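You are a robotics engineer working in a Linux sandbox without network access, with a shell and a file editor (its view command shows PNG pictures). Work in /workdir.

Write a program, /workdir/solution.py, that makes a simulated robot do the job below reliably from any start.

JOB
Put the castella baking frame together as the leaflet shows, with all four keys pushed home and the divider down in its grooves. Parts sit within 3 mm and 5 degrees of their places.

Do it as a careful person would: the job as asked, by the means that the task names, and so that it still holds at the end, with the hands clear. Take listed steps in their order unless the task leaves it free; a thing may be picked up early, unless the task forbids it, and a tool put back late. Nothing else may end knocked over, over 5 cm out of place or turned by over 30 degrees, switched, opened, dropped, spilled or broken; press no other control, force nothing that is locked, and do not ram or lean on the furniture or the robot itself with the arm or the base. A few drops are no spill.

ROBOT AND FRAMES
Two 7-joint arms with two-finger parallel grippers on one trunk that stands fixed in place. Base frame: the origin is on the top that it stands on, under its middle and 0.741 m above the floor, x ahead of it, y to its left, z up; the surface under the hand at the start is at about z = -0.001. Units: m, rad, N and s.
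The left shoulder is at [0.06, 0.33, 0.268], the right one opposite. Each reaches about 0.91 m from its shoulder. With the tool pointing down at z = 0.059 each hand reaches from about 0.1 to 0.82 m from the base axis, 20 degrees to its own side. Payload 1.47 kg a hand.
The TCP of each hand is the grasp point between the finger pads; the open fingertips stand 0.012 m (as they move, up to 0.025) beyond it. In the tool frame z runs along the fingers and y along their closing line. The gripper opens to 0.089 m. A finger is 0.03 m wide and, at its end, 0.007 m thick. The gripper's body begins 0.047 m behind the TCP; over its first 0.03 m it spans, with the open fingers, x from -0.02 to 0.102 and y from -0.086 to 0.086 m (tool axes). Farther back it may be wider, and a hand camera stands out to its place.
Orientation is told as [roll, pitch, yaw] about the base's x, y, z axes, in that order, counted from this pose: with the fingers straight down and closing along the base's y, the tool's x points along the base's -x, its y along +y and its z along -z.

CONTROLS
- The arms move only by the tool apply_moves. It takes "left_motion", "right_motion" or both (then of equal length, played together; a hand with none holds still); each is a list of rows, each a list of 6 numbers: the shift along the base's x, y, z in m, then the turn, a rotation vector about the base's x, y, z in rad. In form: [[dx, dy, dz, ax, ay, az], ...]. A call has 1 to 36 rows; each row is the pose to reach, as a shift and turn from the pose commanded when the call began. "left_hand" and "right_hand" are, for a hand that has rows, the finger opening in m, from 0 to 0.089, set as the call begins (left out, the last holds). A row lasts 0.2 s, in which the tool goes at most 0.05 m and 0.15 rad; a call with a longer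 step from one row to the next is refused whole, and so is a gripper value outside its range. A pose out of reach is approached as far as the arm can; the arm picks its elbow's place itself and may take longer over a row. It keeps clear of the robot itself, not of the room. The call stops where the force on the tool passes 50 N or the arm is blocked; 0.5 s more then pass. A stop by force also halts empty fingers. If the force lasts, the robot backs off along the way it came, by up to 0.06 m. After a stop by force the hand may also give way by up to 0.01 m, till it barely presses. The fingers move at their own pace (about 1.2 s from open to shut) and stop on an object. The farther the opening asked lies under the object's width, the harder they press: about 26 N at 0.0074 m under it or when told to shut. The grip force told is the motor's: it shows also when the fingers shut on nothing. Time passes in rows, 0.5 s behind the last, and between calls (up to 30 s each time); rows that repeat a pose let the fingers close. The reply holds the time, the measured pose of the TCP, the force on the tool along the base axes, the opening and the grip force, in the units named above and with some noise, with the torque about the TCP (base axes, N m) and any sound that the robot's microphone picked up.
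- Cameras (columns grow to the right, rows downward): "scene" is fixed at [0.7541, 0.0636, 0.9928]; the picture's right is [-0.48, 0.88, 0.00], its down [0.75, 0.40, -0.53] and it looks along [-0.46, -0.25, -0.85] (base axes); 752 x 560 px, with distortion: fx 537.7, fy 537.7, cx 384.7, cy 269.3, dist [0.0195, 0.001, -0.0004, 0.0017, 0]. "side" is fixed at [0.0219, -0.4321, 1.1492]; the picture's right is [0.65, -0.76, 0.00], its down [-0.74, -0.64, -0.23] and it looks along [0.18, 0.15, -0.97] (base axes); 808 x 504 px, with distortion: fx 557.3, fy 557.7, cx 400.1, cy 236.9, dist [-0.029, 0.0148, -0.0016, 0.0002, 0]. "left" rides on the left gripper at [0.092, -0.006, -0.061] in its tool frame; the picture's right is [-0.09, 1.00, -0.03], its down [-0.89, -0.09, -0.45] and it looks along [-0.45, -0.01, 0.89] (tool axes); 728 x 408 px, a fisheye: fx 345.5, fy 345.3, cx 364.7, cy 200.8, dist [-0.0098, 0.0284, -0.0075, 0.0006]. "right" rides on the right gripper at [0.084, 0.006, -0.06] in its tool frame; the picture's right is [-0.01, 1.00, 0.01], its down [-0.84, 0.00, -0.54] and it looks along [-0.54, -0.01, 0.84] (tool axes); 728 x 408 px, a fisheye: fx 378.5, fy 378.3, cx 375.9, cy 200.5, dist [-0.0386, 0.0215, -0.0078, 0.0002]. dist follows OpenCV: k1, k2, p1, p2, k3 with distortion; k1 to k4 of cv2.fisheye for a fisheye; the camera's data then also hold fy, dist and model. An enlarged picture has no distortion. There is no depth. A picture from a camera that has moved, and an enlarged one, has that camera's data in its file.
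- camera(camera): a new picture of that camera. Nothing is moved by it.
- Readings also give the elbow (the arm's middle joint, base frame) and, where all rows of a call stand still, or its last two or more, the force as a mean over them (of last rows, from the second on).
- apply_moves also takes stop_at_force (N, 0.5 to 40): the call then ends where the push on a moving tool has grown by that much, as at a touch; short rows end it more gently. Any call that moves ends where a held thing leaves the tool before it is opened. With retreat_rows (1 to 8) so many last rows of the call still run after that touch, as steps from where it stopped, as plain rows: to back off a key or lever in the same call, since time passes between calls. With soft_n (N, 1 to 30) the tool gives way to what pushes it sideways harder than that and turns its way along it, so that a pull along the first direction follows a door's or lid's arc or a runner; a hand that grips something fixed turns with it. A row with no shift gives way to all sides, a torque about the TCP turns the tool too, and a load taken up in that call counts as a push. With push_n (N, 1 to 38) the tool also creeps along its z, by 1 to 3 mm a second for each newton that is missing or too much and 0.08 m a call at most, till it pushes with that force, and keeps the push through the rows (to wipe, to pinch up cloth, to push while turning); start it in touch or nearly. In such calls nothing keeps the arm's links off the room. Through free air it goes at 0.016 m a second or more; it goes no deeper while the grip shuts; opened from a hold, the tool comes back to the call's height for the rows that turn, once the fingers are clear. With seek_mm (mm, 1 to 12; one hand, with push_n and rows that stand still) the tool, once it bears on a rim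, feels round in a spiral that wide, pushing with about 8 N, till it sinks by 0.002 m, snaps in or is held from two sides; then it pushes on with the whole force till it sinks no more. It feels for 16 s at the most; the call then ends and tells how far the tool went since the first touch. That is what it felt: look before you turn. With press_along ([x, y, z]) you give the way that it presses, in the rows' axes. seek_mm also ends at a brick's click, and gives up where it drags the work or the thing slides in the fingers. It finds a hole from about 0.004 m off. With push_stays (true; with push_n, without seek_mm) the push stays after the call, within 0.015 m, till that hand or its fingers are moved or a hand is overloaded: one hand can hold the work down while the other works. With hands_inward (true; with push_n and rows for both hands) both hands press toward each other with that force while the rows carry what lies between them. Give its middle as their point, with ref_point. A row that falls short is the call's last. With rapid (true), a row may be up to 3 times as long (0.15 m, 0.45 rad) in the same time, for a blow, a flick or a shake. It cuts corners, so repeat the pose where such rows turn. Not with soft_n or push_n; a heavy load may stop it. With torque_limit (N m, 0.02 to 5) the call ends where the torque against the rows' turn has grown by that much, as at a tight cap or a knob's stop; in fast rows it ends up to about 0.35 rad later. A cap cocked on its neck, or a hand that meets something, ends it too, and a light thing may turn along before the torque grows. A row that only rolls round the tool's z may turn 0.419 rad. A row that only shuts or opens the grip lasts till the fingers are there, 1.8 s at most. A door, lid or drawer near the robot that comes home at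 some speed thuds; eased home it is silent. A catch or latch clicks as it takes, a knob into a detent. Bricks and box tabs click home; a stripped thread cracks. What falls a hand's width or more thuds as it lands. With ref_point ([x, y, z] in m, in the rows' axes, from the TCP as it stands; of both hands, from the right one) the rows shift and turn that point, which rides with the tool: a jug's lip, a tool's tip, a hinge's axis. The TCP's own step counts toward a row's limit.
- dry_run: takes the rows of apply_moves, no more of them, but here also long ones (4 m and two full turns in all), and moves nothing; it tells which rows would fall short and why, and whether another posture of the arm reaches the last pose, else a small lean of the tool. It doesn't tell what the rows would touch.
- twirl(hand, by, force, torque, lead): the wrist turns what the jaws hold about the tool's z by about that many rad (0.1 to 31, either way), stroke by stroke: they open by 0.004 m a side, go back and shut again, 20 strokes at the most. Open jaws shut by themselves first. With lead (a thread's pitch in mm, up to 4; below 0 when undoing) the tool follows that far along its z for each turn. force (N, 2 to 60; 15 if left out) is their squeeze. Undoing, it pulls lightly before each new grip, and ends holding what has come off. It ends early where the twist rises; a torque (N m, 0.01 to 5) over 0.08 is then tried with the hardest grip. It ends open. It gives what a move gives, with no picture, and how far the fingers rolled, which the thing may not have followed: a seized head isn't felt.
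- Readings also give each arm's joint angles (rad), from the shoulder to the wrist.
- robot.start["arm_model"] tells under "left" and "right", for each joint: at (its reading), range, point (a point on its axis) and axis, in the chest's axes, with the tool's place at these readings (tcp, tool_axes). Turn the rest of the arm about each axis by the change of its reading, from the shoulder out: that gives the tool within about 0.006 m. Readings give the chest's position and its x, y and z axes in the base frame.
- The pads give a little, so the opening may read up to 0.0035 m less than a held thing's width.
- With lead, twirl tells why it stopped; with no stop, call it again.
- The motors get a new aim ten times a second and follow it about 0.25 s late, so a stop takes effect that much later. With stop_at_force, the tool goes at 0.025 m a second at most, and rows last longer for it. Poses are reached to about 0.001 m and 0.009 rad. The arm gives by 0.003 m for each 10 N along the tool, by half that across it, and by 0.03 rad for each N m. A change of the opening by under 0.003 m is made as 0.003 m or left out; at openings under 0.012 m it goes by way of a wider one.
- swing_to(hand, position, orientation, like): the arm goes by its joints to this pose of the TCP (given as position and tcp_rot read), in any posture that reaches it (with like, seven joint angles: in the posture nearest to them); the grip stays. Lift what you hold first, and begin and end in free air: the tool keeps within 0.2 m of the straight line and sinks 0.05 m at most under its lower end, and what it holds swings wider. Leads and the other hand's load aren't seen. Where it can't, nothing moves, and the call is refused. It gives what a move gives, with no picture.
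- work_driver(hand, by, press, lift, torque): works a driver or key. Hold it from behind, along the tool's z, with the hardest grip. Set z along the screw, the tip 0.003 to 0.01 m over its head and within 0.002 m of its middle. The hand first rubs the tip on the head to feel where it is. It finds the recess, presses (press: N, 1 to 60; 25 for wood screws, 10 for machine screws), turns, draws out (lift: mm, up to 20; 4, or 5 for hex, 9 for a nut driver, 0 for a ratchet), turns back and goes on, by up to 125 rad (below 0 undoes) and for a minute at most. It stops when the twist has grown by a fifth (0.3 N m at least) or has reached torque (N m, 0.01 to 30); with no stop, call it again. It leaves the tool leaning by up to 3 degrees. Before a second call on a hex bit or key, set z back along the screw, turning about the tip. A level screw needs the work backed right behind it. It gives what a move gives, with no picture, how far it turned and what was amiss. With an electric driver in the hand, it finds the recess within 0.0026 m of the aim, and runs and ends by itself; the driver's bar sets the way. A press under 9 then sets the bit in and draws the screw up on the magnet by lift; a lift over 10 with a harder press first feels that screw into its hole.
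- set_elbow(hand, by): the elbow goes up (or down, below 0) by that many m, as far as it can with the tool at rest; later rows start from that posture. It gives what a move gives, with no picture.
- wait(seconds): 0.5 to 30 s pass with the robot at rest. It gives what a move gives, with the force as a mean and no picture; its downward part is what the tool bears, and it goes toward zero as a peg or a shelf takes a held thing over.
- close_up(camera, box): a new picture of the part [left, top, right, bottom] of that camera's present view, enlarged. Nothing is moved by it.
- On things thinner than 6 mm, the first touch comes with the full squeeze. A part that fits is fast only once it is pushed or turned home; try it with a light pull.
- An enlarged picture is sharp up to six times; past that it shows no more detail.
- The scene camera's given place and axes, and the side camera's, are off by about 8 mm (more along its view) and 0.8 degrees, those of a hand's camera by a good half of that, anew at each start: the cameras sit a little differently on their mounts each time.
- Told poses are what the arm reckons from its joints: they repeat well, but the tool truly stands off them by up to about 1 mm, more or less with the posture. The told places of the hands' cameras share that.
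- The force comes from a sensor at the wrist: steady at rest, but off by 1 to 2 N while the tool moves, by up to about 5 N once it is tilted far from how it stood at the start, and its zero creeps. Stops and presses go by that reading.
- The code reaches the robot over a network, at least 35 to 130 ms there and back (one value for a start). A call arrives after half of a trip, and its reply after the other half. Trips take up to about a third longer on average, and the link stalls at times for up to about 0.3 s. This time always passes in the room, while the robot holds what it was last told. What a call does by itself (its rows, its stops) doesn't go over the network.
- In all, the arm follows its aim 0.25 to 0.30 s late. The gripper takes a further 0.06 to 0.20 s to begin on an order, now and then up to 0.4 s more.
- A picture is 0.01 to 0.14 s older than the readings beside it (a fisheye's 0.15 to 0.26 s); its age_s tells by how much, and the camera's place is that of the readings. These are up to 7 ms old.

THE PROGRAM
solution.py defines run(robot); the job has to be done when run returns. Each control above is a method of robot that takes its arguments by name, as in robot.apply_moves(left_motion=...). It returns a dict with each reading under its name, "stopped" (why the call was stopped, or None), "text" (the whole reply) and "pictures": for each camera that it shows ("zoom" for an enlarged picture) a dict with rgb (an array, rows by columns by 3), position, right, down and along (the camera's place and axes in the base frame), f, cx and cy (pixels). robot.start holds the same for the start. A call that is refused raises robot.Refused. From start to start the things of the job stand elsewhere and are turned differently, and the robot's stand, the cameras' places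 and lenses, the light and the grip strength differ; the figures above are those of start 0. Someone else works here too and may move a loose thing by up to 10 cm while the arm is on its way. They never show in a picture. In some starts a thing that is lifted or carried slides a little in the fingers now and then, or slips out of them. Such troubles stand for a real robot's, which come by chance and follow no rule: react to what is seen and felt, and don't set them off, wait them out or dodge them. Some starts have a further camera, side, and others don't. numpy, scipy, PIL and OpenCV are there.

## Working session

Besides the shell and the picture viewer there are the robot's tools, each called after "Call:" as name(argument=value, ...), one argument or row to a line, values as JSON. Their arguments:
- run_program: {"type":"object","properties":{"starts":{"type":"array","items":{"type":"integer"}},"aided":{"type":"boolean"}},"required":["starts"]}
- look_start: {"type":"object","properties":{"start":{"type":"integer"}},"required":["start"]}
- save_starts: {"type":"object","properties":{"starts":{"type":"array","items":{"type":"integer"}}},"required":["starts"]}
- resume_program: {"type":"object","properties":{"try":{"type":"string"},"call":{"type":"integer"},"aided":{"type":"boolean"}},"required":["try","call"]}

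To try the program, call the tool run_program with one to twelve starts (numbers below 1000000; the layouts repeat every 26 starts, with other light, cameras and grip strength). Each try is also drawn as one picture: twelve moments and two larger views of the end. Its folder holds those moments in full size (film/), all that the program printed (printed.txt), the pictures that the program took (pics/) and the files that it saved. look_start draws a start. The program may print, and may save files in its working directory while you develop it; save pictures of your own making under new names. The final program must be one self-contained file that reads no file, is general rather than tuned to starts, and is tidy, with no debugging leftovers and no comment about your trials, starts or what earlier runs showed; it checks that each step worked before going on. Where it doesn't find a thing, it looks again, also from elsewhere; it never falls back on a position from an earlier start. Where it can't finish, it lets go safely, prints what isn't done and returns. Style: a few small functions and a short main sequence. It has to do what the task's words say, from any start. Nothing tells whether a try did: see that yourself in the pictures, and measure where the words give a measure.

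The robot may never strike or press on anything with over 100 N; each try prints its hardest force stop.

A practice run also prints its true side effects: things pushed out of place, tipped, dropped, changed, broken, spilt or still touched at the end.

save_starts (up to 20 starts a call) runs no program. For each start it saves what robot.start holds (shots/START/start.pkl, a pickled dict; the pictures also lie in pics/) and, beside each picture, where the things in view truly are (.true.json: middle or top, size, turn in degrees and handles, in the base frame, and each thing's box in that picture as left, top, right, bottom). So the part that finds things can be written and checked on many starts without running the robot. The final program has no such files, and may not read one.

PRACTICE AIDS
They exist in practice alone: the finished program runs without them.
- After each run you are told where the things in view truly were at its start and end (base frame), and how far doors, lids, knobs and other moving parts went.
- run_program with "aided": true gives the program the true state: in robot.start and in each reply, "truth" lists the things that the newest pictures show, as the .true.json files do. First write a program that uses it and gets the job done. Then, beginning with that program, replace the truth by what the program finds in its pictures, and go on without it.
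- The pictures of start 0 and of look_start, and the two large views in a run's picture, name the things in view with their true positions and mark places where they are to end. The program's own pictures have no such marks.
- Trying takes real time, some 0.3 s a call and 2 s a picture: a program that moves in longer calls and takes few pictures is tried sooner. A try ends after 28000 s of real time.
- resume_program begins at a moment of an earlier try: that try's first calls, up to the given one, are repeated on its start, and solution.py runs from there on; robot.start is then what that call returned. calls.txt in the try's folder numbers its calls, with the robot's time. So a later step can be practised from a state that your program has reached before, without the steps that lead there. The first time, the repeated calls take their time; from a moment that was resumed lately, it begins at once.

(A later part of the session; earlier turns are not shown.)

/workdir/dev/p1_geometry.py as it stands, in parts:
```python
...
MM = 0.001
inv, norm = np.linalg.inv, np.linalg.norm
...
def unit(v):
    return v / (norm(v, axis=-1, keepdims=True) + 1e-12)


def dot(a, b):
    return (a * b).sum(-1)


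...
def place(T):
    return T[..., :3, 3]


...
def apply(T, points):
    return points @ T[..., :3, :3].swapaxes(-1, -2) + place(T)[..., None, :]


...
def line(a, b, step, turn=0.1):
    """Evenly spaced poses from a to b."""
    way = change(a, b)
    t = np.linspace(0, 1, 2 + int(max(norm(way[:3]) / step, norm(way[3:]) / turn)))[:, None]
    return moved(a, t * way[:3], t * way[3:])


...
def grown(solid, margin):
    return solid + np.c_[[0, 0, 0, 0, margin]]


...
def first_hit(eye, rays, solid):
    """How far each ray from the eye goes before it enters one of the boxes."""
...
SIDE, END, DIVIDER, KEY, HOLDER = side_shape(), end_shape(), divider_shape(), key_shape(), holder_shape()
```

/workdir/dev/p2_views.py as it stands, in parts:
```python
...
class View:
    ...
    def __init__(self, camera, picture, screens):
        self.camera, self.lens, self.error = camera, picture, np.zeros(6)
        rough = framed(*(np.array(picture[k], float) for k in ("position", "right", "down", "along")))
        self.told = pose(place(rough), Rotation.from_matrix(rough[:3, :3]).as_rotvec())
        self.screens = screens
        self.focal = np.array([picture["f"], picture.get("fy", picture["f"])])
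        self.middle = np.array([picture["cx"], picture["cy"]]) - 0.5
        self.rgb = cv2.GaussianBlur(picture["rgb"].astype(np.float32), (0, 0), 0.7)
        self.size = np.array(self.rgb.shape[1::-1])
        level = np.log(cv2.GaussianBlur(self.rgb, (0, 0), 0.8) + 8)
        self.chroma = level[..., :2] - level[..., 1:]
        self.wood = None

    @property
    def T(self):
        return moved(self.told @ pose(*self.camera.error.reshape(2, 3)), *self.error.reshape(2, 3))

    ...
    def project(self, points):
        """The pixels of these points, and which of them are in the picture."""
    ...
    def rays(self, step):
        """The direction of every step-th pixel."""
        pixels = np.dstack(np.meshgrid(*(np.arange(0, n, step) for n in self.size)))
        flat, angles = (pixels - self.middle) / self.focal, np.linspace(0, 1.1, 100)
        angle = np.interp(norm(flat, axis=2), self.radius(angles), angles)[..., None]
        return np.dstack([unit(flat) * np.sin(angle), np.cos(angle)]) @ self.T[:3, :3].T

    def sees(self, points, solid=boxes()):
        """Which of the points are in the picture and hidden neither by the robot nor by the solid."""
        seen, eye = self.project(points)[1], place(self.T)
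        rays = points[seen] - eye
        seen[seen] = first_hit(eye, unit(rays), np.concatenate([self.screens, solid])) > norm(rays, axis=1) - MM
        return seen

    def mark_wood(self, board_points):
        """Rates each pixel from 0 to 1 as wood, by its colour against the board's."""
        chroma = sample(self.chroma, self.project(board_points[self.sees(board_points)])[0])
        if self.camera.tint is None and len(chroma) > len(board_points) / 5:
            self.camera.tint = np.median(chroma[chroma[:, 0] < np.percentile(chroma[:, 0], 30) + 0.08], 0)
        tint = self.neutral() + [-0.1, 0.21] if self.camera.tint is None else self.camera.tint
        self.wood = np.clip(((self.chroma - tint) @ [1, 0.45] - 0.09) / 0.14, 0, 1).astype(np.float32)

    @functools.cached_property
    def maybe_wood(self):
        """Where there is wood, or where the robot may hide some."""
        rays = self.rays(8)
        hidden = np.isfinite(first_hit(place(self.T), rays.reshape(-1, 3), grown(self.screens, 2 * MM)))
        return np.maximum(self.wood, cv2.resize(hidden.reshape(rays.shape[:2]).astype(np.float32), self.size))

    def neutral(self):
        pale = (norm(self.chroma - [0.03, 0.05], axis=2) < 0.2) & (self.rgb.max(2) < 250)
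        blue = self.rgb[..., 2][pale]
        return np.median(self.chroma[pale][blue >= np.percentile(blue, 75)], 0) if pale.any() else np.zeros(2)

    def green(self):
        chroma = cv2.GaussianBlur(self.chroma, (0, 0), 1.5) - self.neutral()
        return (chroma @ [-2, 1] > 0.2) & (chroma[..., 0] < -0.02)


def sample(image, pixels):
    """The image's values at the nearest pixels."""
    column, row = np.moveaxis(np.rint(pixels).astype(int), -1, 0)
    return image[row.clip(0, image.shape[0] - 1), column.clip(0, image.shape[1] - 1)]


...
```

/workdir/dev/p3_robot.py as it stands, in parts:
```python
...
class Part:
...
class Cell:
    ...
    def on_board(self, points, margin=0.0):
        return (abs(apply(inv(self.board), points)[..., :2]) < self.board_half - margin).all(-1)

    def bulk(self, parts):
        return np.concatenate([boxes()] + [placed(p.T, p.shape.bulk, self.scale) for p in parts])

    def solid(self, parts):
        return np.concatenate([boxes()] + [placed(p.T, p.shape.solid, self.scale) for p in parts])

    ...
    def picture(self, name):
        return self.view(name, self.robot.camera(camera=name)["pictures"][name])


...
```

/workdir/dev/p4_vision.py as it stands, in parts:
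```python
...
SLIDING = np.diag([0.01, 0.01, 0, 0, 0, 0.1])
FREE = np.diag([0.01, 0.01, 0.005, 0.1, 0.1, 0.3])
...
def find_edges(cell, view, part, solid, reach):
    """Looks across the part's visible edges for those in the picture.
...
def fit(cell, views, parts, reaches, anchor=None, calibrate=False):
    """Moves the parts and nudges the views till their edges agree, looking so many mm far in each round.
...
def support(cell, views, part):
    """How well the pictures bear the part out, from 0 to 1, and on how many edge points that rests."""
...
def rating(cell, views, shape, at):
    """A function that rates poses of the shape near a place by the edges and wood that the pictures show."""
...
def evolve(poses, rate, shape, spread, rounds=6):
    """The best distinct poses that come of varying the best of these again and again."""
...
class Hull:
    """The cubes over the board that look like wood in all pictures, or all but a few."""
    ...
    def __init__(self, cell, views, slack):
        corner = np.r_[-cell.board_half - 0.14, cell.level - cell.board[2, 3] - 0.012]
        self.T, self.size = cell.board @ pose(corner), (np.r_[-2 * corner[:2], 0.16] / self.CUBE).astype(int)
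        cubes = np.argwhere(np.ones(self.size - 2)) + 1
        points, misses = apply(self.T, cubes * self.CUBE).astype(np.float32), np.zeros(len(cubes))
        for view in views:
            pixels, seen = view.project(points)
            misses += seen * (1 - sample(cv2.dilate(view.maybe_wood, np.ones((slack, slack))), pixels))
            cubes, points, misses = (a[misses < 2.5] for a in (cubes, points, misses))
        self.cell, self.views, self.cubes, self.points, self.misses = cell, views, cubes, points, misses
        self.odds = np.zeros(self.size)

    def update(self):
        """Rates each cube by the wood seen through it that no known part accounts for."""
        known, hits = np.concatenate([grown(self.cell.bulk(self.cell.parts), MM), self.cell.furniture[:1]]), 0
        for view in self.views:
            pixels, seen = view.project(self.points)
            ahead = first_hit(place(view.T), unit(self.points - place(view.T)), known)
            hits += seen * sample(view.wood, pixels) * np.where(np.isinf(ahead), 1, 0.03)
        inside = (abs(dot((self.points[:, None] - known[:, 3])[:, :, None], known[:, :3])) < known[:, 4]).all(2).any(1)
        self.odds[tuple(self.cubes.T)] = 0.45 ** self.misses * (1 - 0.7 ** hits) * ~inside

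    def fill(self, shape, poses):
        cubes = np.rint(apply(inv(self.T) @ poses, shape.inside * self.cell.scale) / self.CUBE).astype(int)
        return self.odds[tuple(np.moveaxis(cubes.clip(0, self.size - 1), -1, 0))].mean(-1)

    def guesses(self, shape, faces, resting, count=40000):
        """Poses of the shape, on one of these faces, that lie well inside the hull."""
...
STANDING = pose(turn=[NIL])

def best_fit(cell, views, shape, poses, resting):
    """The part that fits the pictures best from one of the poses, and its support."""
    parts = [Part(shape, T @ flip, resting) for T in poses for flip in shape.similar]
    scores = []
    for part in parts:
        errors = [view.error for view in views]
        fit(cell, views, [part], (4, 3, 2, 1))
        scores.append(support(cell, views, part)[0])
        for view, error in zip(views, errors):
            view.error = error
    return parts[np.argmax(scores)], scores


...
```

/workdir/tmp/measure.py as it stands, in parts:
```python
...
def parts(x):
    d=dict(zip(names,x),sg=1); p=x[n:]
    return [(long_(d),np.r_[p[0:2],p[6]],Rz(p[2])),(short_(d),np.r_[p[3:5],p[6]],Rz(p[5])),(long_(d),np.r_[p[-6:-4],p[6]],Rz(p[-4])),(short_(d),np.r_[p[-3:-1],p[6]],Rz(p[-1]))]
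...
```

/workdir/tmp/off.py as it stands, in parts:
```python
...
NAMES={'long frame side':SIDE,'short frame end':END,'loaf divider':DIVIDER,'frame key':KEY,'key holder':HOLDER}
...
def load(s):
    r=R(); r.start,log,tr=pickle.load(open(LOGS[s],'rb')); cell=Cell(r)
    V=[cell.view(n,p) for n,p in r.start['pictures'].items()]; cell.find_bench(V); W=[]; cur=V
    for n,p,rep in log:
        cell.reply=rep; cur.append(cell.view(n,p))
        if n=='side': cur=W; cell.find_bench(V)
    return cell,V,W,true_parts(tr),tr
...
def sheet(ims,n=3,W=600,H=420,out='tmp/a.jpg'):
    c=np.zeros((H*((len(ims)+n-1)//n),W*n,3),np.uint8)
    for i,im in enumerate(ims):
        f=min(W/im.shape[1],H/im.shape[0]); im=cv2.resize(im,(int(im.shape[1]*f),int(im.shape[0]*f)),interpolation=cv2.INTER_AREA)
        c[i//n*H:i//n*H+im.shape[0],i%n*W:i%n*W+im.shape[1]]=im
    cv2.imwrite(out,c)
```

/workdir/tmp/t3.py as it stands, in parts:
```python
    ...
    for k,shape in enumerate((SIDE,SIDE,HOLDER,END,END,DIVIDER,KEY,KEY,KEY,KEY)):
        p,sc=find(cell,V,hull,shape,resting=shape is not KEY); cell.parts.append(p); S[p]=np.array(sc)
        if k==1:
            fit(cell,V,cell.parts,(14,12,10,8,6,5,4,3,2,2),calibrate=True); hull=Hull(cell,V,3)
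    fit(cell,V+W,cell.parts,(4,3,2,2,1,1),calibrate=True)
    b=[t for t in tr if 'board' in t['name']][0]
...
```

```bash
cd /workdir; cat >> tmp/off.py <<'E'
def loadcal(s):
    cell,V,W,TP,tr=load(s); V=[v for v in V[:4] if v.camera.name in('left','right')]+V[4:]
    P,cell.level,cell.scale,ce,ve=pickle.load(open(f'tmp/cal{s}.pkl','rb'))
    cell.parts=[Part([x for x in NAMES.values() if x.name==n][0],T,r) for n,T,r in P]
    for n,e in ce.items(): cell.cameras[n].error=e
    for v,e in zip(V+W,ve): v.error=e
    return cell,V,W,TP
E
cat > tmp/t4.py <<'E'
from off import *
cell,V,W,TP=loadcal(int(sys.argv[1])); cell.parts=cell.parts[:6]
h=Hull(cell,V,3); h.update(); print(len(h.cubes))
g=lambda a:cv2.cvtColor((a.clip(0,1)*255).astype(np.uint8),cv2.COLOR_GRAY2BGR)
ims=[g(h.odds.max(2).T[::-1]),g(h.odds.sum(2).T[::-1]/8)]
for v in V[2::2][:5]: ims+=[v.lens['rgb'][...,::-1],g(v.maybe_wood*.3+v.wood*.7)]
sheet(ims,4,470,270)
E
python tmp/t4.py 23
```

```text
249620
```

View /workdir/tmp/a.jpg

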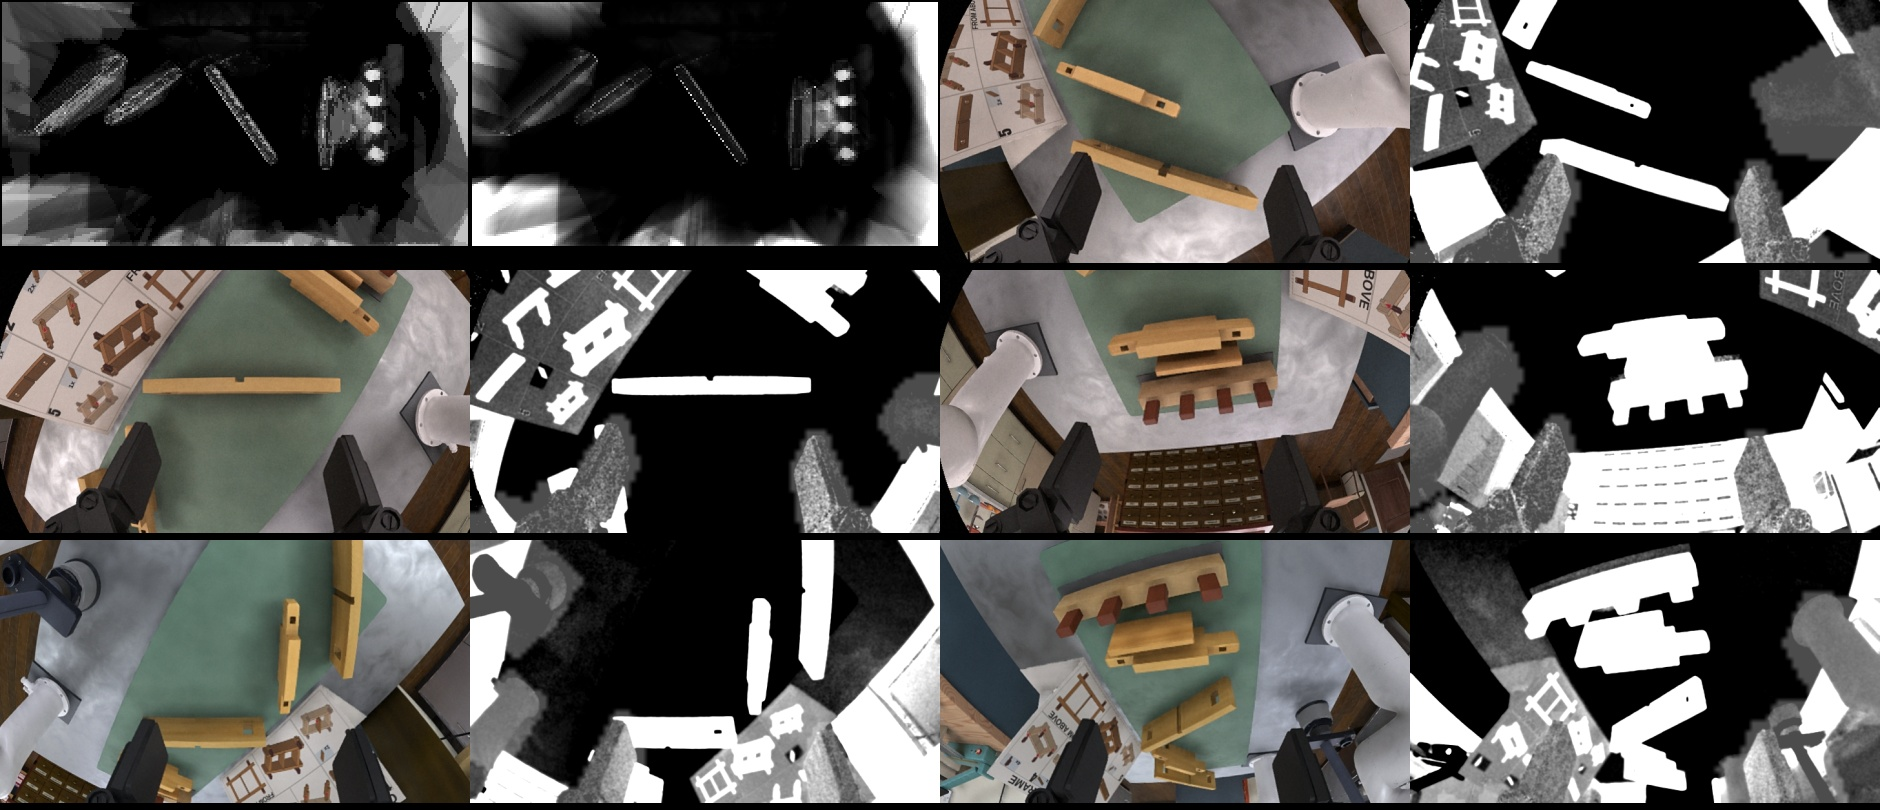

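```bash
cd /workdir; python - <<'E'
p='/workdir/dev/p4_vision.py'; s=open(p).read()
a=s.index('        points, misses = apply(self.T'); b=s.index('    def fill(self')
s=s[:a]+'''        points, misses = apply(self.T, cubes * self.CUBE).astype(np.float32), np.zeros(len(cubes))
        for view in views:
            pixels, seen = view.project(points)
            misses += seen * (1 - sample(cv2.dilate(view.maybe_wood, np.ones((slack, slack))), pixels) ** 2)
            cubes, points, misses = (a[misses < 2.5] for a in (cubes, points, misses))
        hits = []
        for view in views:
            (pixels, seen), rays = view.project(points), points - place(view.T)
            behind = points + rays * ((cell.level - points[:, 2]) / np.minimum(rays[:, 2], -MM))[:, None]
            hits.append(seen * sample(view.wood * (1 - view.hidden), pixels) ** 2 * cell.on_board(behind, -0.11))
        kept = np.sum(hits, 0) > 1
        self.cubes, self.points, self.misses, self.hits = cubes[kept], points[kept], misses[kept], np.array(hits)[:, kept]
        self.cell, self.views, self.odds = cell, views, np.zeros(self.size)

    def update(self):
        """Rates each cube by the wood seen through it that no known thing accounts for."""
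        known, hits = np.concatenate([grown(self.cell.bulk(self.cell.parts), 1.5 * MM), self.cell.furniture[:1]]), 0
        for view, hit in zip(self.views, self.hits):
            hits += hit * np.where(np.isinf(first_hit(place(view.T), unit(self.points - place(view.T)), known)), 1, 0.05)
        inside = np.any([(abs((self.points - box[3]) @ box[:3].T) < box[4]).all(1) for box in known], 0)
        self.odds[tuple(self.cubes.T)] = 0.45 ** self.misses * (1 - 0.6 ** hits) * ~inside

'''+s[b:]
open(p,'w').write(s)
p='/workdir/dev/p2_views.py'; s=open(p).read()
a=s.index('    @functools.cached_property'); b=s.index('    def neutral')
s=s[:a]+'''    @functools.cached_property
    def hidden(self):
        """The pixels that the robot covers."""
        rays = self.rays(8)
        hidden = np.isfinite(first_hit(place(self.T), rays.reshape(-1, 3), grown(self.screens, MM)))
        return cv2.resize(hidden.reshape(rays.shape[:2]).astype(np.float32), self.size)

    @property
    def maybe_wood(self):
        return np.maximum(self.wood, self.hidden)

'''+s[b:]
s=s.replace("np.arange(0, n, step)","np.arange(step // 2, n, step)")
open(p,'w').write(s)
p='/workdir/dev/p1_geometry.py'; s=open(p).read()
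s=s.replace("return (a * b).sum(-1)",'return np.einsum("...i,...i", a, b)'); open(p,'w').write(s)
E
export OMP_NUM_THREADS=1 OPENBLAS_NUM_THREADS=1; python tmp/t3.py 20 0 1 6 3 > tmp/o1.txt 2>&1 & python tmp/t3.py 23 7 11 13 9 > tmp/o2.txt 2>&1; wait; cat tmp/o1.txt tmp/o2.txt
```

```text
20 t 17 level 0.0102 [-0.001, 0.01] scale 0.9213 0.9210526315789473
   [0.87 0.87 0.88 0.89 0.89 0.85 0.81 0.82 0.82 0.82] flips [0, 0, 0, 0, 0, 0, 1, 0, 0, 1]
0 t 18 level 0.011 [-0.001, 0.01] scale 0.9712 0.9736842105263158
   [0.79 0.83 0.83 0.87 0.87 0.75 0.77 0.76 0.75 0.75] flips [0, 0, 0, 0, 0, 0, 1, 0, 0, 1]
1 t 17 level 0.0122 [0.0, 0.012] scale 0.9496 0.9473684210526315
   [0.91 0.87 0.8  0.9  0.92 0.8  0.78 0.33 0.42 0.95] flips [0, 0, 0, 0, 0, 0, 0, 1, 1, 0]
   BAD key [   3.55 -114.25  -32.74  155.63] [0.39 0.38 0.36 0.35]
   BAD key [  -2.37    3.92    3.03 -101.38] [0.46 0.45 0.42 0.4 ]
6 t 12 level 0.0058 [-0.007, 0.005] scale 1.0092 1.0112781954887218
   [0.73 0.65 0.59 0.69 0.6  0.61 0.59 0.51 0.63 0.26] flips [0, 0, 0, 0, 0, 0, 1, 1, 1, 1]
   BAD long side [ 3.25 -2.22  1.13  0.31] [0.44 0.4  0.32 0.3 ]
   BAD key holder [-5.46 -3.56  1.03  1.2 ] [0.5  0.28]
   BAD short end [ 0.07 -3.    1.13  1.14] [0.58 0.28]
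   BAD divider [-5.5  -2.46  1.13  0.43] [0.59 0.53]
   BAD key [ -5.11   5.04  -7.22 177.15] [0.63 0.63 0.48 0.48]
   BAD key [ -5.52   9.46  -6.04 177.04] [0.49 0.49 0.28 0.28]
   BAD key [ -4.55   4.63  -6.98 174.78] [0.61 0.63 0.33 0.3 ]
   BAD key [ -20.41  -49.05  -54.68 -161.54] [0.29 0.3  0.27 0.27]
3 t 17 level 0.0055 [-0.006, 0.006] scale 0.9858 0.9736842105263158
   [0.85 0.32 0.29 0.79 0.65 0.48 0.25 0.32 0.33 0.3 ] flips [0, 1, 0, 0, 0, 0, 1, 1, 0, 1]
   BAD long side [  80.51 -375.07    0.01 -175.27] [0.24 0.2  0.25 0.25]
   BAD key holder [  42.24 -376.87    0.17   -5.46] [0.32 0.3 ]
   BAD divider [-2.09  0.03  0.01 -0.25] [0.55 0.32]
   BAD key [  -9.02  -13.76  -27.69 -177.15] [0.27 0.29 0.32 0.25]
   BAD key [  17.59  -22.09  -55.98 -174.34] [0.28 0.28 0.26 0.24]
   BAD key [ -8.62  -9.95 -47.65   3.71] [0.29 0.34 0.33 0.35]
   BAD key [ 24.47 -10.43 -44.9  177.56] [0.34 0.32 0.29 0.29]
23 t 18 level 0.0055 [-0.007, 0.005] scale 1.0721 1.0714285714285712
   [0.88 0.89 0.82 0.94 0.9  0.85 0.93 0.86 0.61 0.91] flips [0, 0, 0, 0, 0, 0, 0, 0, 0, 1]
   BAD key [2.45 6.32 0.09 3.86] [0.6  0.58 0.63 0.62]
7 t 17 level 0.004 [-0.009, 0.003] scale 0.9411 0.9398496240601504
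   [0.88 0.84 0.79 0.89 0.86 0.82 0.85 0.84 0.85 0.81] flips [0, 0, 0, 0, 0, 0, 0, 1, 0, 0]
   BAD key [  0.64  -0.11   1.94 179.97] [0.83 0.83 0.85 0.85]
11 t 18 level 0.0055 [-0.006, 0.006] scale 1.0195 1.018796992481203
   [0.83 0.87 0.87 0.9  0.9  0.81 0.47 0.84 0.82 0.8 ] flips [1, 0, 0, 0, 0, 0, 0, 0, 0, 0]
   BAD key [   7.17 -437.3   -20.86  -14.98] [0.44 0.42 0.35 0.35]
13 t 18 level 0.005 [-0.007, 0.004] scale 1.0617 1.0601503759398494
   [0.86 0.87 0.74 0.88 0.82 0.69 0.78 0.79 0.71 0.72] flips [0, 0, 0, 0, 0, 0, 0, 1, 0, 0]
   BAD key [   0.24   -0.04    1.69 -175.32] [0.7  0.71 0.73 0.72]
   BAD key [ 0.51  1.2  -0.1   3.57] [0.58 0.58 0.71 0.71]
9 t 17 level 0.0121 [-0.001, 0.011] scale 0.9787 0.9774436090225563
   [0.89 0.87 0.83 0.94 0.91 0.82 0.83 0.82 0.81 0.3 ] flips [0, 0, 0, 0, 0, 0, 0, 1, 1, 1]
   BAD key [ -17.86 -101.67  -20.93  160.75] [0.23 0.22 0.23 0.26]
```

```bash
cd /workdir; cat > tmp/t5.py <<'E'
from off import *
ims=[]
for s in (0,1,7,9,11,13,20,23):
    cell,V,W,TP=loadcal(s); cell.parts=[p for p in cell.parts[:6]]+[p for p in TP if p.shape is KEY]
    im=np.full((400,400,3),255,np.uint8)
    for v in V:
        rays=v.rays(3); ch=v.chroma[1::3,1::3]-v.camera.tint
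        D=np.array([first_hit(place(v.T),rays.reshape(-1,3),grown(cell.bulk([p]),-2*MM)) for p in cell.parts]); who=D.argmin(0); ok=np.isfinite(D.min(0))&(v.hidden[1::3,1::3].ravel()<.1)
        for k,p in enumerate(cell.parts):
            c=ch.reshape(-1,2)[ok&(who==k)]; c=c[::max(1,len(c)//25)]
            col={KEY:(0,0,255),HOLDER:(0,160,0),DIVIDER:(0,0,0)}.get(p.shape,(255,0,0))
            for a,b in c: cv2.circle(im,(int(a*300),int(300-b*300)),1,col,-1)
    for a in np.arange(0,1.3,.2): cv2.line(im,(int(a*300),0),(int(a*300),400),(200,200,200)); cv2.line(im,(0,int(300-a*300)),(400,int(300-a*300)),(200,200,200))
    cv2.putText(im,str(s),(10,30),0,1,(0,0,0)); ims.append(im)
sheet(ims,4,400,400)
E
python tmp/t5.py
```

```text
(no output)
```

View /workdir/tmp/a.jpg

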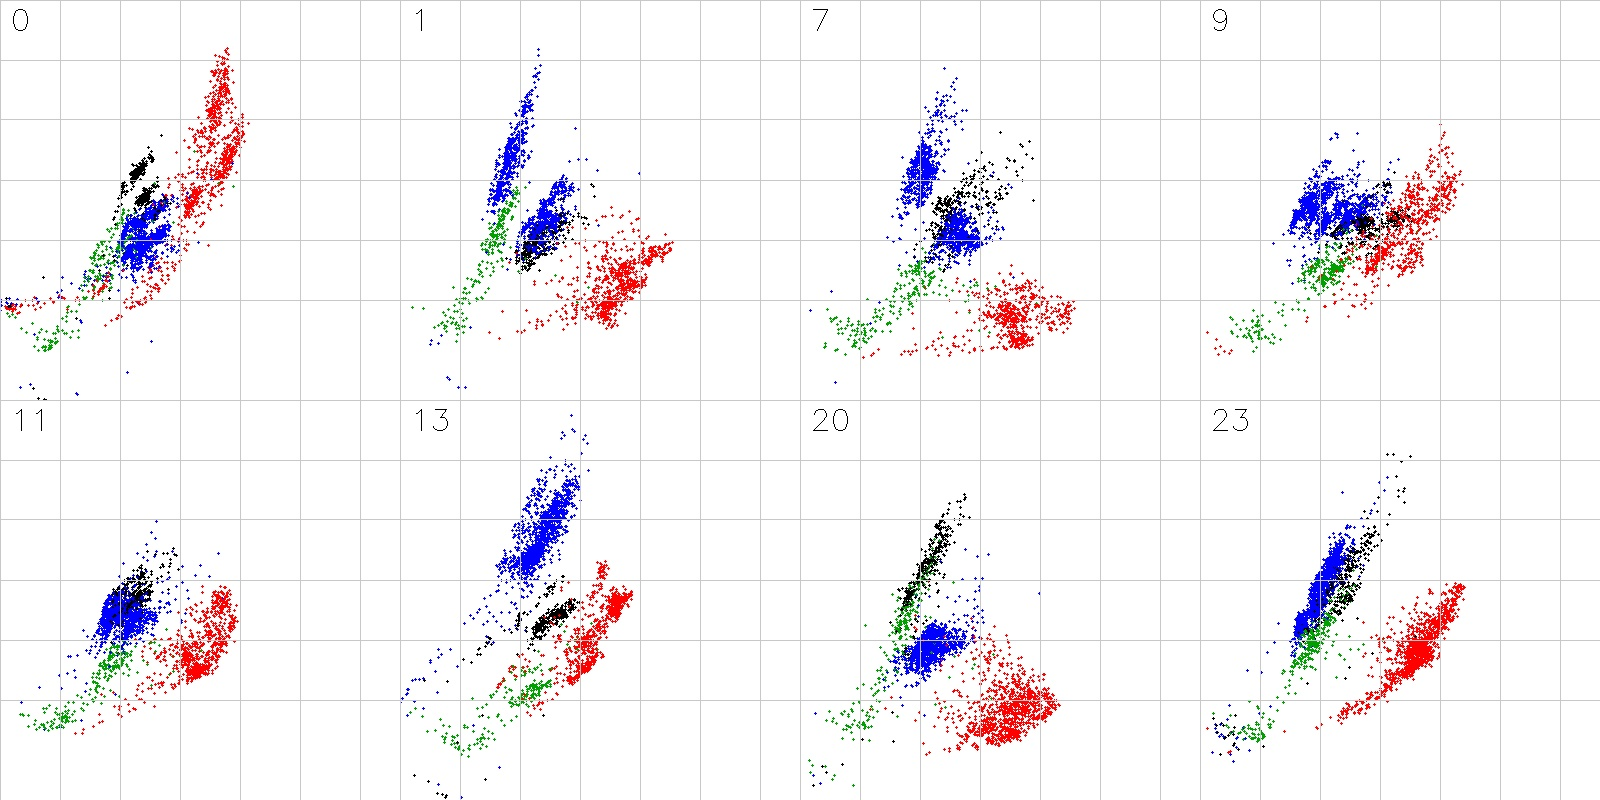

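```bash
cd /workdir; python - <<'E'
p='/workdir/dev/p2_views.py'; s=open(p).read()
s=s.replace('''        self.chroma = level[..., :2] - level[..., 1:]
        self.wood = None
''','''        self.tone = np.dstack([level[..., :2] - level[..., 1:], level[..., 1]])
        self.wood = self.redwood = None
''')
a=s.index('    def mark_wood'); b=s.index('    @functools')
s=s[:a]+'''    def mark_wood(self, board_points):
        """Rates each pixel from 0 to 1 as wood, and as the keys' dark red wood, by its tone against the board's."""
        tones = sample(self.tone, self.project(board_points[self.sees(board_points)])[0])
        if self.camera.tint is None and len(tones) > len(board_points) / 5:
            self.camera.tint = np.median(tones[tones[:, 0] < np.percentile(tones[:, 0], 30) + 0.08], 0)
        tone = self.tone - (self.neutral() + [-0.1, 0.21, -0.5] if self.camera.tint is None else self.camera.tint)
        self.wood = np.clip((tone @ [1, 0.45, 0] - 0.09) / 0.14, 0, 1).astype(np.float32)
        self.redwood = np.clip((tone @ [1, -0.3, -0.2] - 0.42) / 0.2, 0, 1).astype(np.float32) * self.wood

'''+s[b:]
a=s.index('    def neutral'); b=s.index('def sample')
s=s[:a]+'''    def neutral(self):
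        """The tone of the brighter grey things in the picture."""
        pale = self.tone[(norm(self.tone[..., :2] - [0.03, 0.05], axis=2) < 0.2) & (self.rgb.max(2) < 250)]
        blue = pale @ [0, -1, 1]
        return np.median(pale[blue >= np.percentile(blue, 75)], 0) if len(pale) else np.array([0, 0, 5.0])

    def green(self):
        tone = cv2.GaussianBlur(self.tone, (0, 0), 1.5) - self.neutral()
        return (tone @ [-2, 1, 0] > 0.2) & (tone[..., 0] < -0.02)


'''+s[b:]
open(p,'w').write(s)
p='/workdir/dev/p4_vision.py'; s=open(p).read()
a=s.index('    def update(self)'); b=s.index('    def fill(self')
s=s[:a]+'''    def focus_on(self, shape):
        """Rates each cube by the shape's wood seen through it that no known thing accounts for."""
        known = np.concatenate([grown(self.cell.bulk(self.cell.parts), 1.5 * MM), self.cell.furniture[:1]])
        fresh, red, looks = 0, 0, 0.5
        for view, hit in zip(self.views, self.hits):
            (pixels, seen), rays = view.project(self.points), self.points - place(view.T)
            ahead = first_hit(place(view.T), unit(rays), known)
            seen = seen * (ahead > norm(rays, axis=1)) * (1 - sample(view.hidden, pixels))
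            fresh += hit * np.where(np.isinf(ahead), 1, 0.1)
            red += seen * sample(view.redwood, pixels)
            looks += seen
        inside = np.any([(abs((self.points - box[3]) @ box[:3].T) < box[4]).all(1) for box in known], 0)
        odds = (red / looks) ** 2 * (1 - 0.5 ** self.hits.sum(0)) if shape is KEY else 1 - 0.5 ** fresh
        self.odds[tuple(self.cubes.T)] = odds * 0.45 ** self.misses * ~inside

'''+s[b:]
s=s.replace('''        cubes = np.rint(apply(inv(self.T) @ poses, shape.inside * self.cell.scale)''','''        cubes = np.rint(apply(inv(self.T) @ poses, shape.inside * self.cell.scale)''')
a=s.index('def best_fit')
s=s[:a]+'''def best_fit(cell, views, shape, poses, resting, reaches=(5, 4, 3, 2, 1), calibrate=False):
    """The part that fits the pictures best from one of the poses, and its support."""
    tuned = [cell, *views, *cell.cameras.values()]
    before, results = [vars(owner).copy() for owner in tuned], []
    for T in poses:
        part = Part(shape, T, resting)
        fit(cell, views, [part], reaches, calibrate=calibrate)
        results.append((part, support(cell, views, part)[0], [vars(owner).copy() for owner in tuned]))
        for owner, values in zip(tuned, before):
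            vars(owner).update(values)
    part, score, after = max(results, key=lambda result: result[1])
    for owner, values in zip(tuned, after if calibrate else before):
        vars(owner).update(values)
    return part, [r[1] for r in results]


def find(cell, views, hull, shape, faces=STANDING, resting=True, **fitting):
    hull.focus_on(shape)
    guesses = hull.guesses(shape, faces, resting)
    rate = rating(cell, views, shape, place(guesses[0]))
    poses = evolve(guesses, lambda T: rate(T) + 0.4 * hull.fill(shape, T), shape, SLIDING if resting else FREE)
    part, s = best_fit(cell, views, shape, poses[:3], resting, **fitting)
    part, s2 = best_fit(cell, views, shape, part.T @ shape.similar, resting, (2, 1, 1))
    return part, s + s2
'''
open(p,'w').write(s)
p='/workdir/tmp/t3.py'; s=open(p).read()
a=s.index('        p,sc=find'); b=s.index('    fit(cell,V+W')
s=s[:a]+'''        p,sc=find(cell,V,hull,shape,resting=shape is not KEY,**(dict(reaches=(14,12,10,8,6,5,4,3,2,2),calibrate=True) if k==0 else {})); cell.parts.append(p); S[p]=np.array(sc)
        if 0<k<4: fit(cell,V,cell.parts,(6,4,3,2),calibrate=True)
        if k in(0,2): hull=Hull(cell,V,5-k)
'''+s[b:]
open(p,'w').write(s)
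E
export OMP_NUM_THREADS=1 OPENBLAS_NUM_THREADS=1; python tmp/t3.py 20 0 1 6 3 > tmp/o1.txt 2>&1 & python tmp/t3.py 23 7 11 13 9 > tmp/o2.txt 2>&1; wait; cat tmp/o1.txt tmp/o2.txt
```

```text
20 t 19 level 0.0101 [-0.001, 0.01] scale 0.9213 0.9210526315789473
   [0.87 0.87 0.88 0.89 0.89 0.85 0.84 0.83 0.81 0.84] flips [0, 0, 0, 0, 0, 0, 0, 0, 0, 0]
0 t 20 level 0.011 [-0.001, 0.01] scale 0.9711 0.9736842105263158
   [0.88 0.88 0.9  0.94 0.96 0.81 0.88 0.88 0.87 0.86] flips [0, 0, 0, 0, 0, 0, 1, 1, 0, 0]
1 t 19 level 0.0121 [0.0, 0.012] scale 0.9495 0.9473684210526315
   [0.86 0.91 0.85 0.92 0.9  0.8  0.95 0.88 0.79 0.77] flips [0, 0, 0, 0, 0, 0, 0, 0, 0, 0]
6 t 14 level 0.0036 [-0.007, 0.005] scale 1.0114 1.0112781954887218
   [0.85 0.87 0.83 0.91 0.87 0.81 0.81 0.81 0.81 0.32] flips [0, 0, 0, 0, 0, 0, 1, 1, 0, 0]
   BAD key [ -0.39  -0.49  -2.47 177.38] [0.81 0.81 0.82 0.82 0.82]
   BAD key [ -0.19  -1.06  -2.45 176.11] [0.82 0.82 0.5  0.8  0.8 ]
   BAD key [-1.19 -1.04 -2.13 -4.06] [0.82 0.48 0.82 0.82]
   BAD key [ 22.51 -30.23 -52.34  -0.51] [0.34 0.4  0.39 0.41 0.37]
3 t 19 level 0.0055 [-0.006, 0.006] scale 0.9746 0.9736842105263158
   [0.87 0.79 0.72 0.89 0.86 0.71 0.82 0.8  0.84 0.73] flips [0, 0, 0, 0, 0, 0, 0, 0, 0, 0]
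23 t 19 level 0.0053 [-0.007, 0.005] scale 1.0722 1.0714285714285712
   [0.89 0.9  0.81 0.94 0.91 0.85 0.93 0.92 0.9  0.85] flips [0, 0, 0, 0, 0, 0, 1, 1, 0, 0]
7 t 19 level 0.0039 [-0.009, 0.003] scale 0.9414 0.9398496240601504
   [0.84 0.88 0.79 0.9  0.87 0.82 0.84 0.83 0.84 0.81] flips [0, 0, 0, 0, 0, 0, 0, 0, 0, 0]
11 t 19 level 0.0055 [-0.006, 0.006] scale 1.0194 1.018796992481203
   [0.89 0.86 0.87 0.9  0.9  0.81 0.83 0.83 0.83 0.8 ] flips [0, 0, 0, 0, 0, 0, 1, 1, 0, 0]
   BAD key [ -0.64   0.88  -0.86 176.86] [0.78 0.85 0.8  0.84 0.84]
13 t 20 level 0.005 [-0.007, 0.004] scale 1.0616 1.0601503759398494
   [0.9  0.93 0.86 0.94 0.9  0.75 0.87 0.89 0.84 0.82] flips [0, 0, 0, 0, 0, 0, 0, 0, 0, 0]
9 t 18 level 0.0121 [-0.001, 0.011] scale 0.9787 0.9774436090225563
   [0.87 0.89 0.84 0.94 0.91 0.81 0.81 0.83 0.82 0.84] flips [0, 0, 0, 0, 0, 0, 0, 0, 0, 0]
```

```bash
cd /workdir; cat > tmp/t6.py <<'E'
from off import *
import collections
D=collections.defaultdict(list)
for s in (0,1,7,9,11,13,20,23,3):
    cell,V,W,TP=loadcal(s); S=cell.solid(cell.parts)
    for v in V+W:
        for p in cell.parts:
            f=find_edges(cell,v,p,S,1.5*MM)
            if not f: continue
            i,P,ac,miss,clear,g=f; a=ac@p.T[:3,:3]; L=p.shape.points[i]/MM; t=p.shape.tangents[i]
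            sym=np.array({SIDE:(1,0,1),END:(1,1,1),DIVIDER:(1,1,1),KEY:(1,1,0),HOLDER:(1,1,0)}[p.shape])
            for k in np.flatnonzero((clear>.4)&(g<.9*MM)&(abs(t).max(1)>.99)):
                sg=np.where((L[k]<0)&(sym>0),-1,1); ax=abs(t[k]).argmax(); key=(L[k]*sg).round(1); key[ax]=999
                D[(p.shape.name,tuple(key.tolist()))].append(np.r_[a[k]*sg,miss[k]/MM/cell.scale])
for k in sorted(D):
    A=np.array(D[k])
    if len(A)>150:
        x=np.linalg.solve(A[:,:3].T@A[:,:3]+np.eye(3),A[:,:3].T@A[:,3]); print(k,len(A),x,round(np.std(A[:,3]-A[:,:3]@x),2))
E
python tmp/t6.py
```

```text
('divider', (59.6, 999.0, 35.0)) 206 [ 0.2  -0.    0.13] 0.41
('divider', (60.8, 5.0, 999.0)) 990 [0.02 0.11 0.  ] 0.29
('divider', (60.8, 999.0, 32.0)) 163 [ 0.   -0.    0.06] 0.43
('divider', (999.0, 3.8, 35.0)) 1942 [-0.    0.33  0.19] 0.35
('divider', (999.0, 5.0, 32.0)) 1864 [0.   0.21 0.02] 0.38
('key', (10.7, 6.7, 999.0)) 3723 [-0.05 -0.32  0.  ] 0.46
('key', (10.7, 999.0, -2.4)) 182 [ 0.35 -0.    0.63] 0.52
('key', (10.7, 999.0, 42.6)) 1039 [-0.03 -0.   -0.25] 0.48
('key', (999.0, 6.7, -2.4)) 284 [-0.    0.15  1.07] 0.44
('key', (999.0, 6.7, 42.6)) 1549 [ 0.   -0.29  0.18] 0.61
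('key holder', (119.0, 15.0, 999.0)) 215 [-0.18 -0.94  0.  ] 0.5
('key holder', (999.0, 15.0, -18.0)) 675 [ 0.   -0.66 -1.58] 0.23
('key holder', (999.0, 15.0, 24.0)) 1265 [ 0.   -0.76  0.31] 0.35
('long side', (5.6, 3.1, 999.0)) 160 [-0.02 -0.32  0.  ] 0.48
('long side', (5.6, 9.0, 999.0)) 509 [ 0.06 -0.13  0.  ] 0.31
('long side', (5.6, 999.0, 35.0)) 367 [ 0.02  0.   -0.31] 0.33
('long side', (90.2, -9.0, 999.0)) 159 [0.06 0.25 0.  ] 0.42
('long side', (90.2, 9.0, 999.0)) 221 [ 0.01 -0.13  0.  ] 0.25
('long side', (109.8, -9.0, 999.0)) 161 [-0.16  0.21  0.  ] 0.36
('long side', (109.8, 9.0, 999.0)) 233 [-0.25 -0.04  0.  ] 0.27
('long side', (133.0, -9.0, 999.0)) 448 [-0.16  0.06  0.  ] 0.27
('long side', (133.0, 9.0, 999.0)) 551 [-0.15 -0.05  0.  ] 0.27
('long side', (133.0, 999.0, 35.0)) 331 [-0.04  0.    0.  ] 0.29
('long side', (999.0, -9.0, 15.8)) 210 [-0.    0.22 -0.11] 0.45
('long side', (999.0, -9.0, 35.0)) 3051 [ 0.   -0.07 -0.09] 0.2
('long side', (999.0, 3.1, 35.0)) 172 [-0.   -0.03 -0.1 ] 0.21
('long side', (999.0, 9.0, 15.8)) 270 [ 0.    0.05 -0.01] 0.48
('long side', (999.0, 9.0, 35.0)) 3268 [ 0.    0.05 -0.05] 0.18
('short end', (55.0, 9.0, 999.0)) 861 [-0.   -0.08  0.  ] 0.45
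('short end', (55.0, 999.0, 35.0)) 729 [ 0.11  0.   -0.05] 0.28
('short end', (72.4, 999.0, 15.2)) 274 [0.29 0.   0.04] 0.21
('short end', (84.0, 999.0, 15.2)) 274 [-0.11  0.   -0.  ] 0.15
('short end', (103.5, 7.0, 999.0)) 417 [0.12 0.12 0.  ] 0.32
('short end', (103.5, 999.0, 13.2)) 454 [0.24 0.   0.  ] 0.22
('short end', (999.0, 4.4, 15.2)) 531 [-0.   -0.15 -0.09] 0.15
('short end', (999.0, 9.0, 15.2)) 2993 [ 0.    0.21 -0.1 ] 0.21
('short end', (999.0, 9.0, 35.0)) 4762 [-0.    0.05 -0.02] 0.23
```

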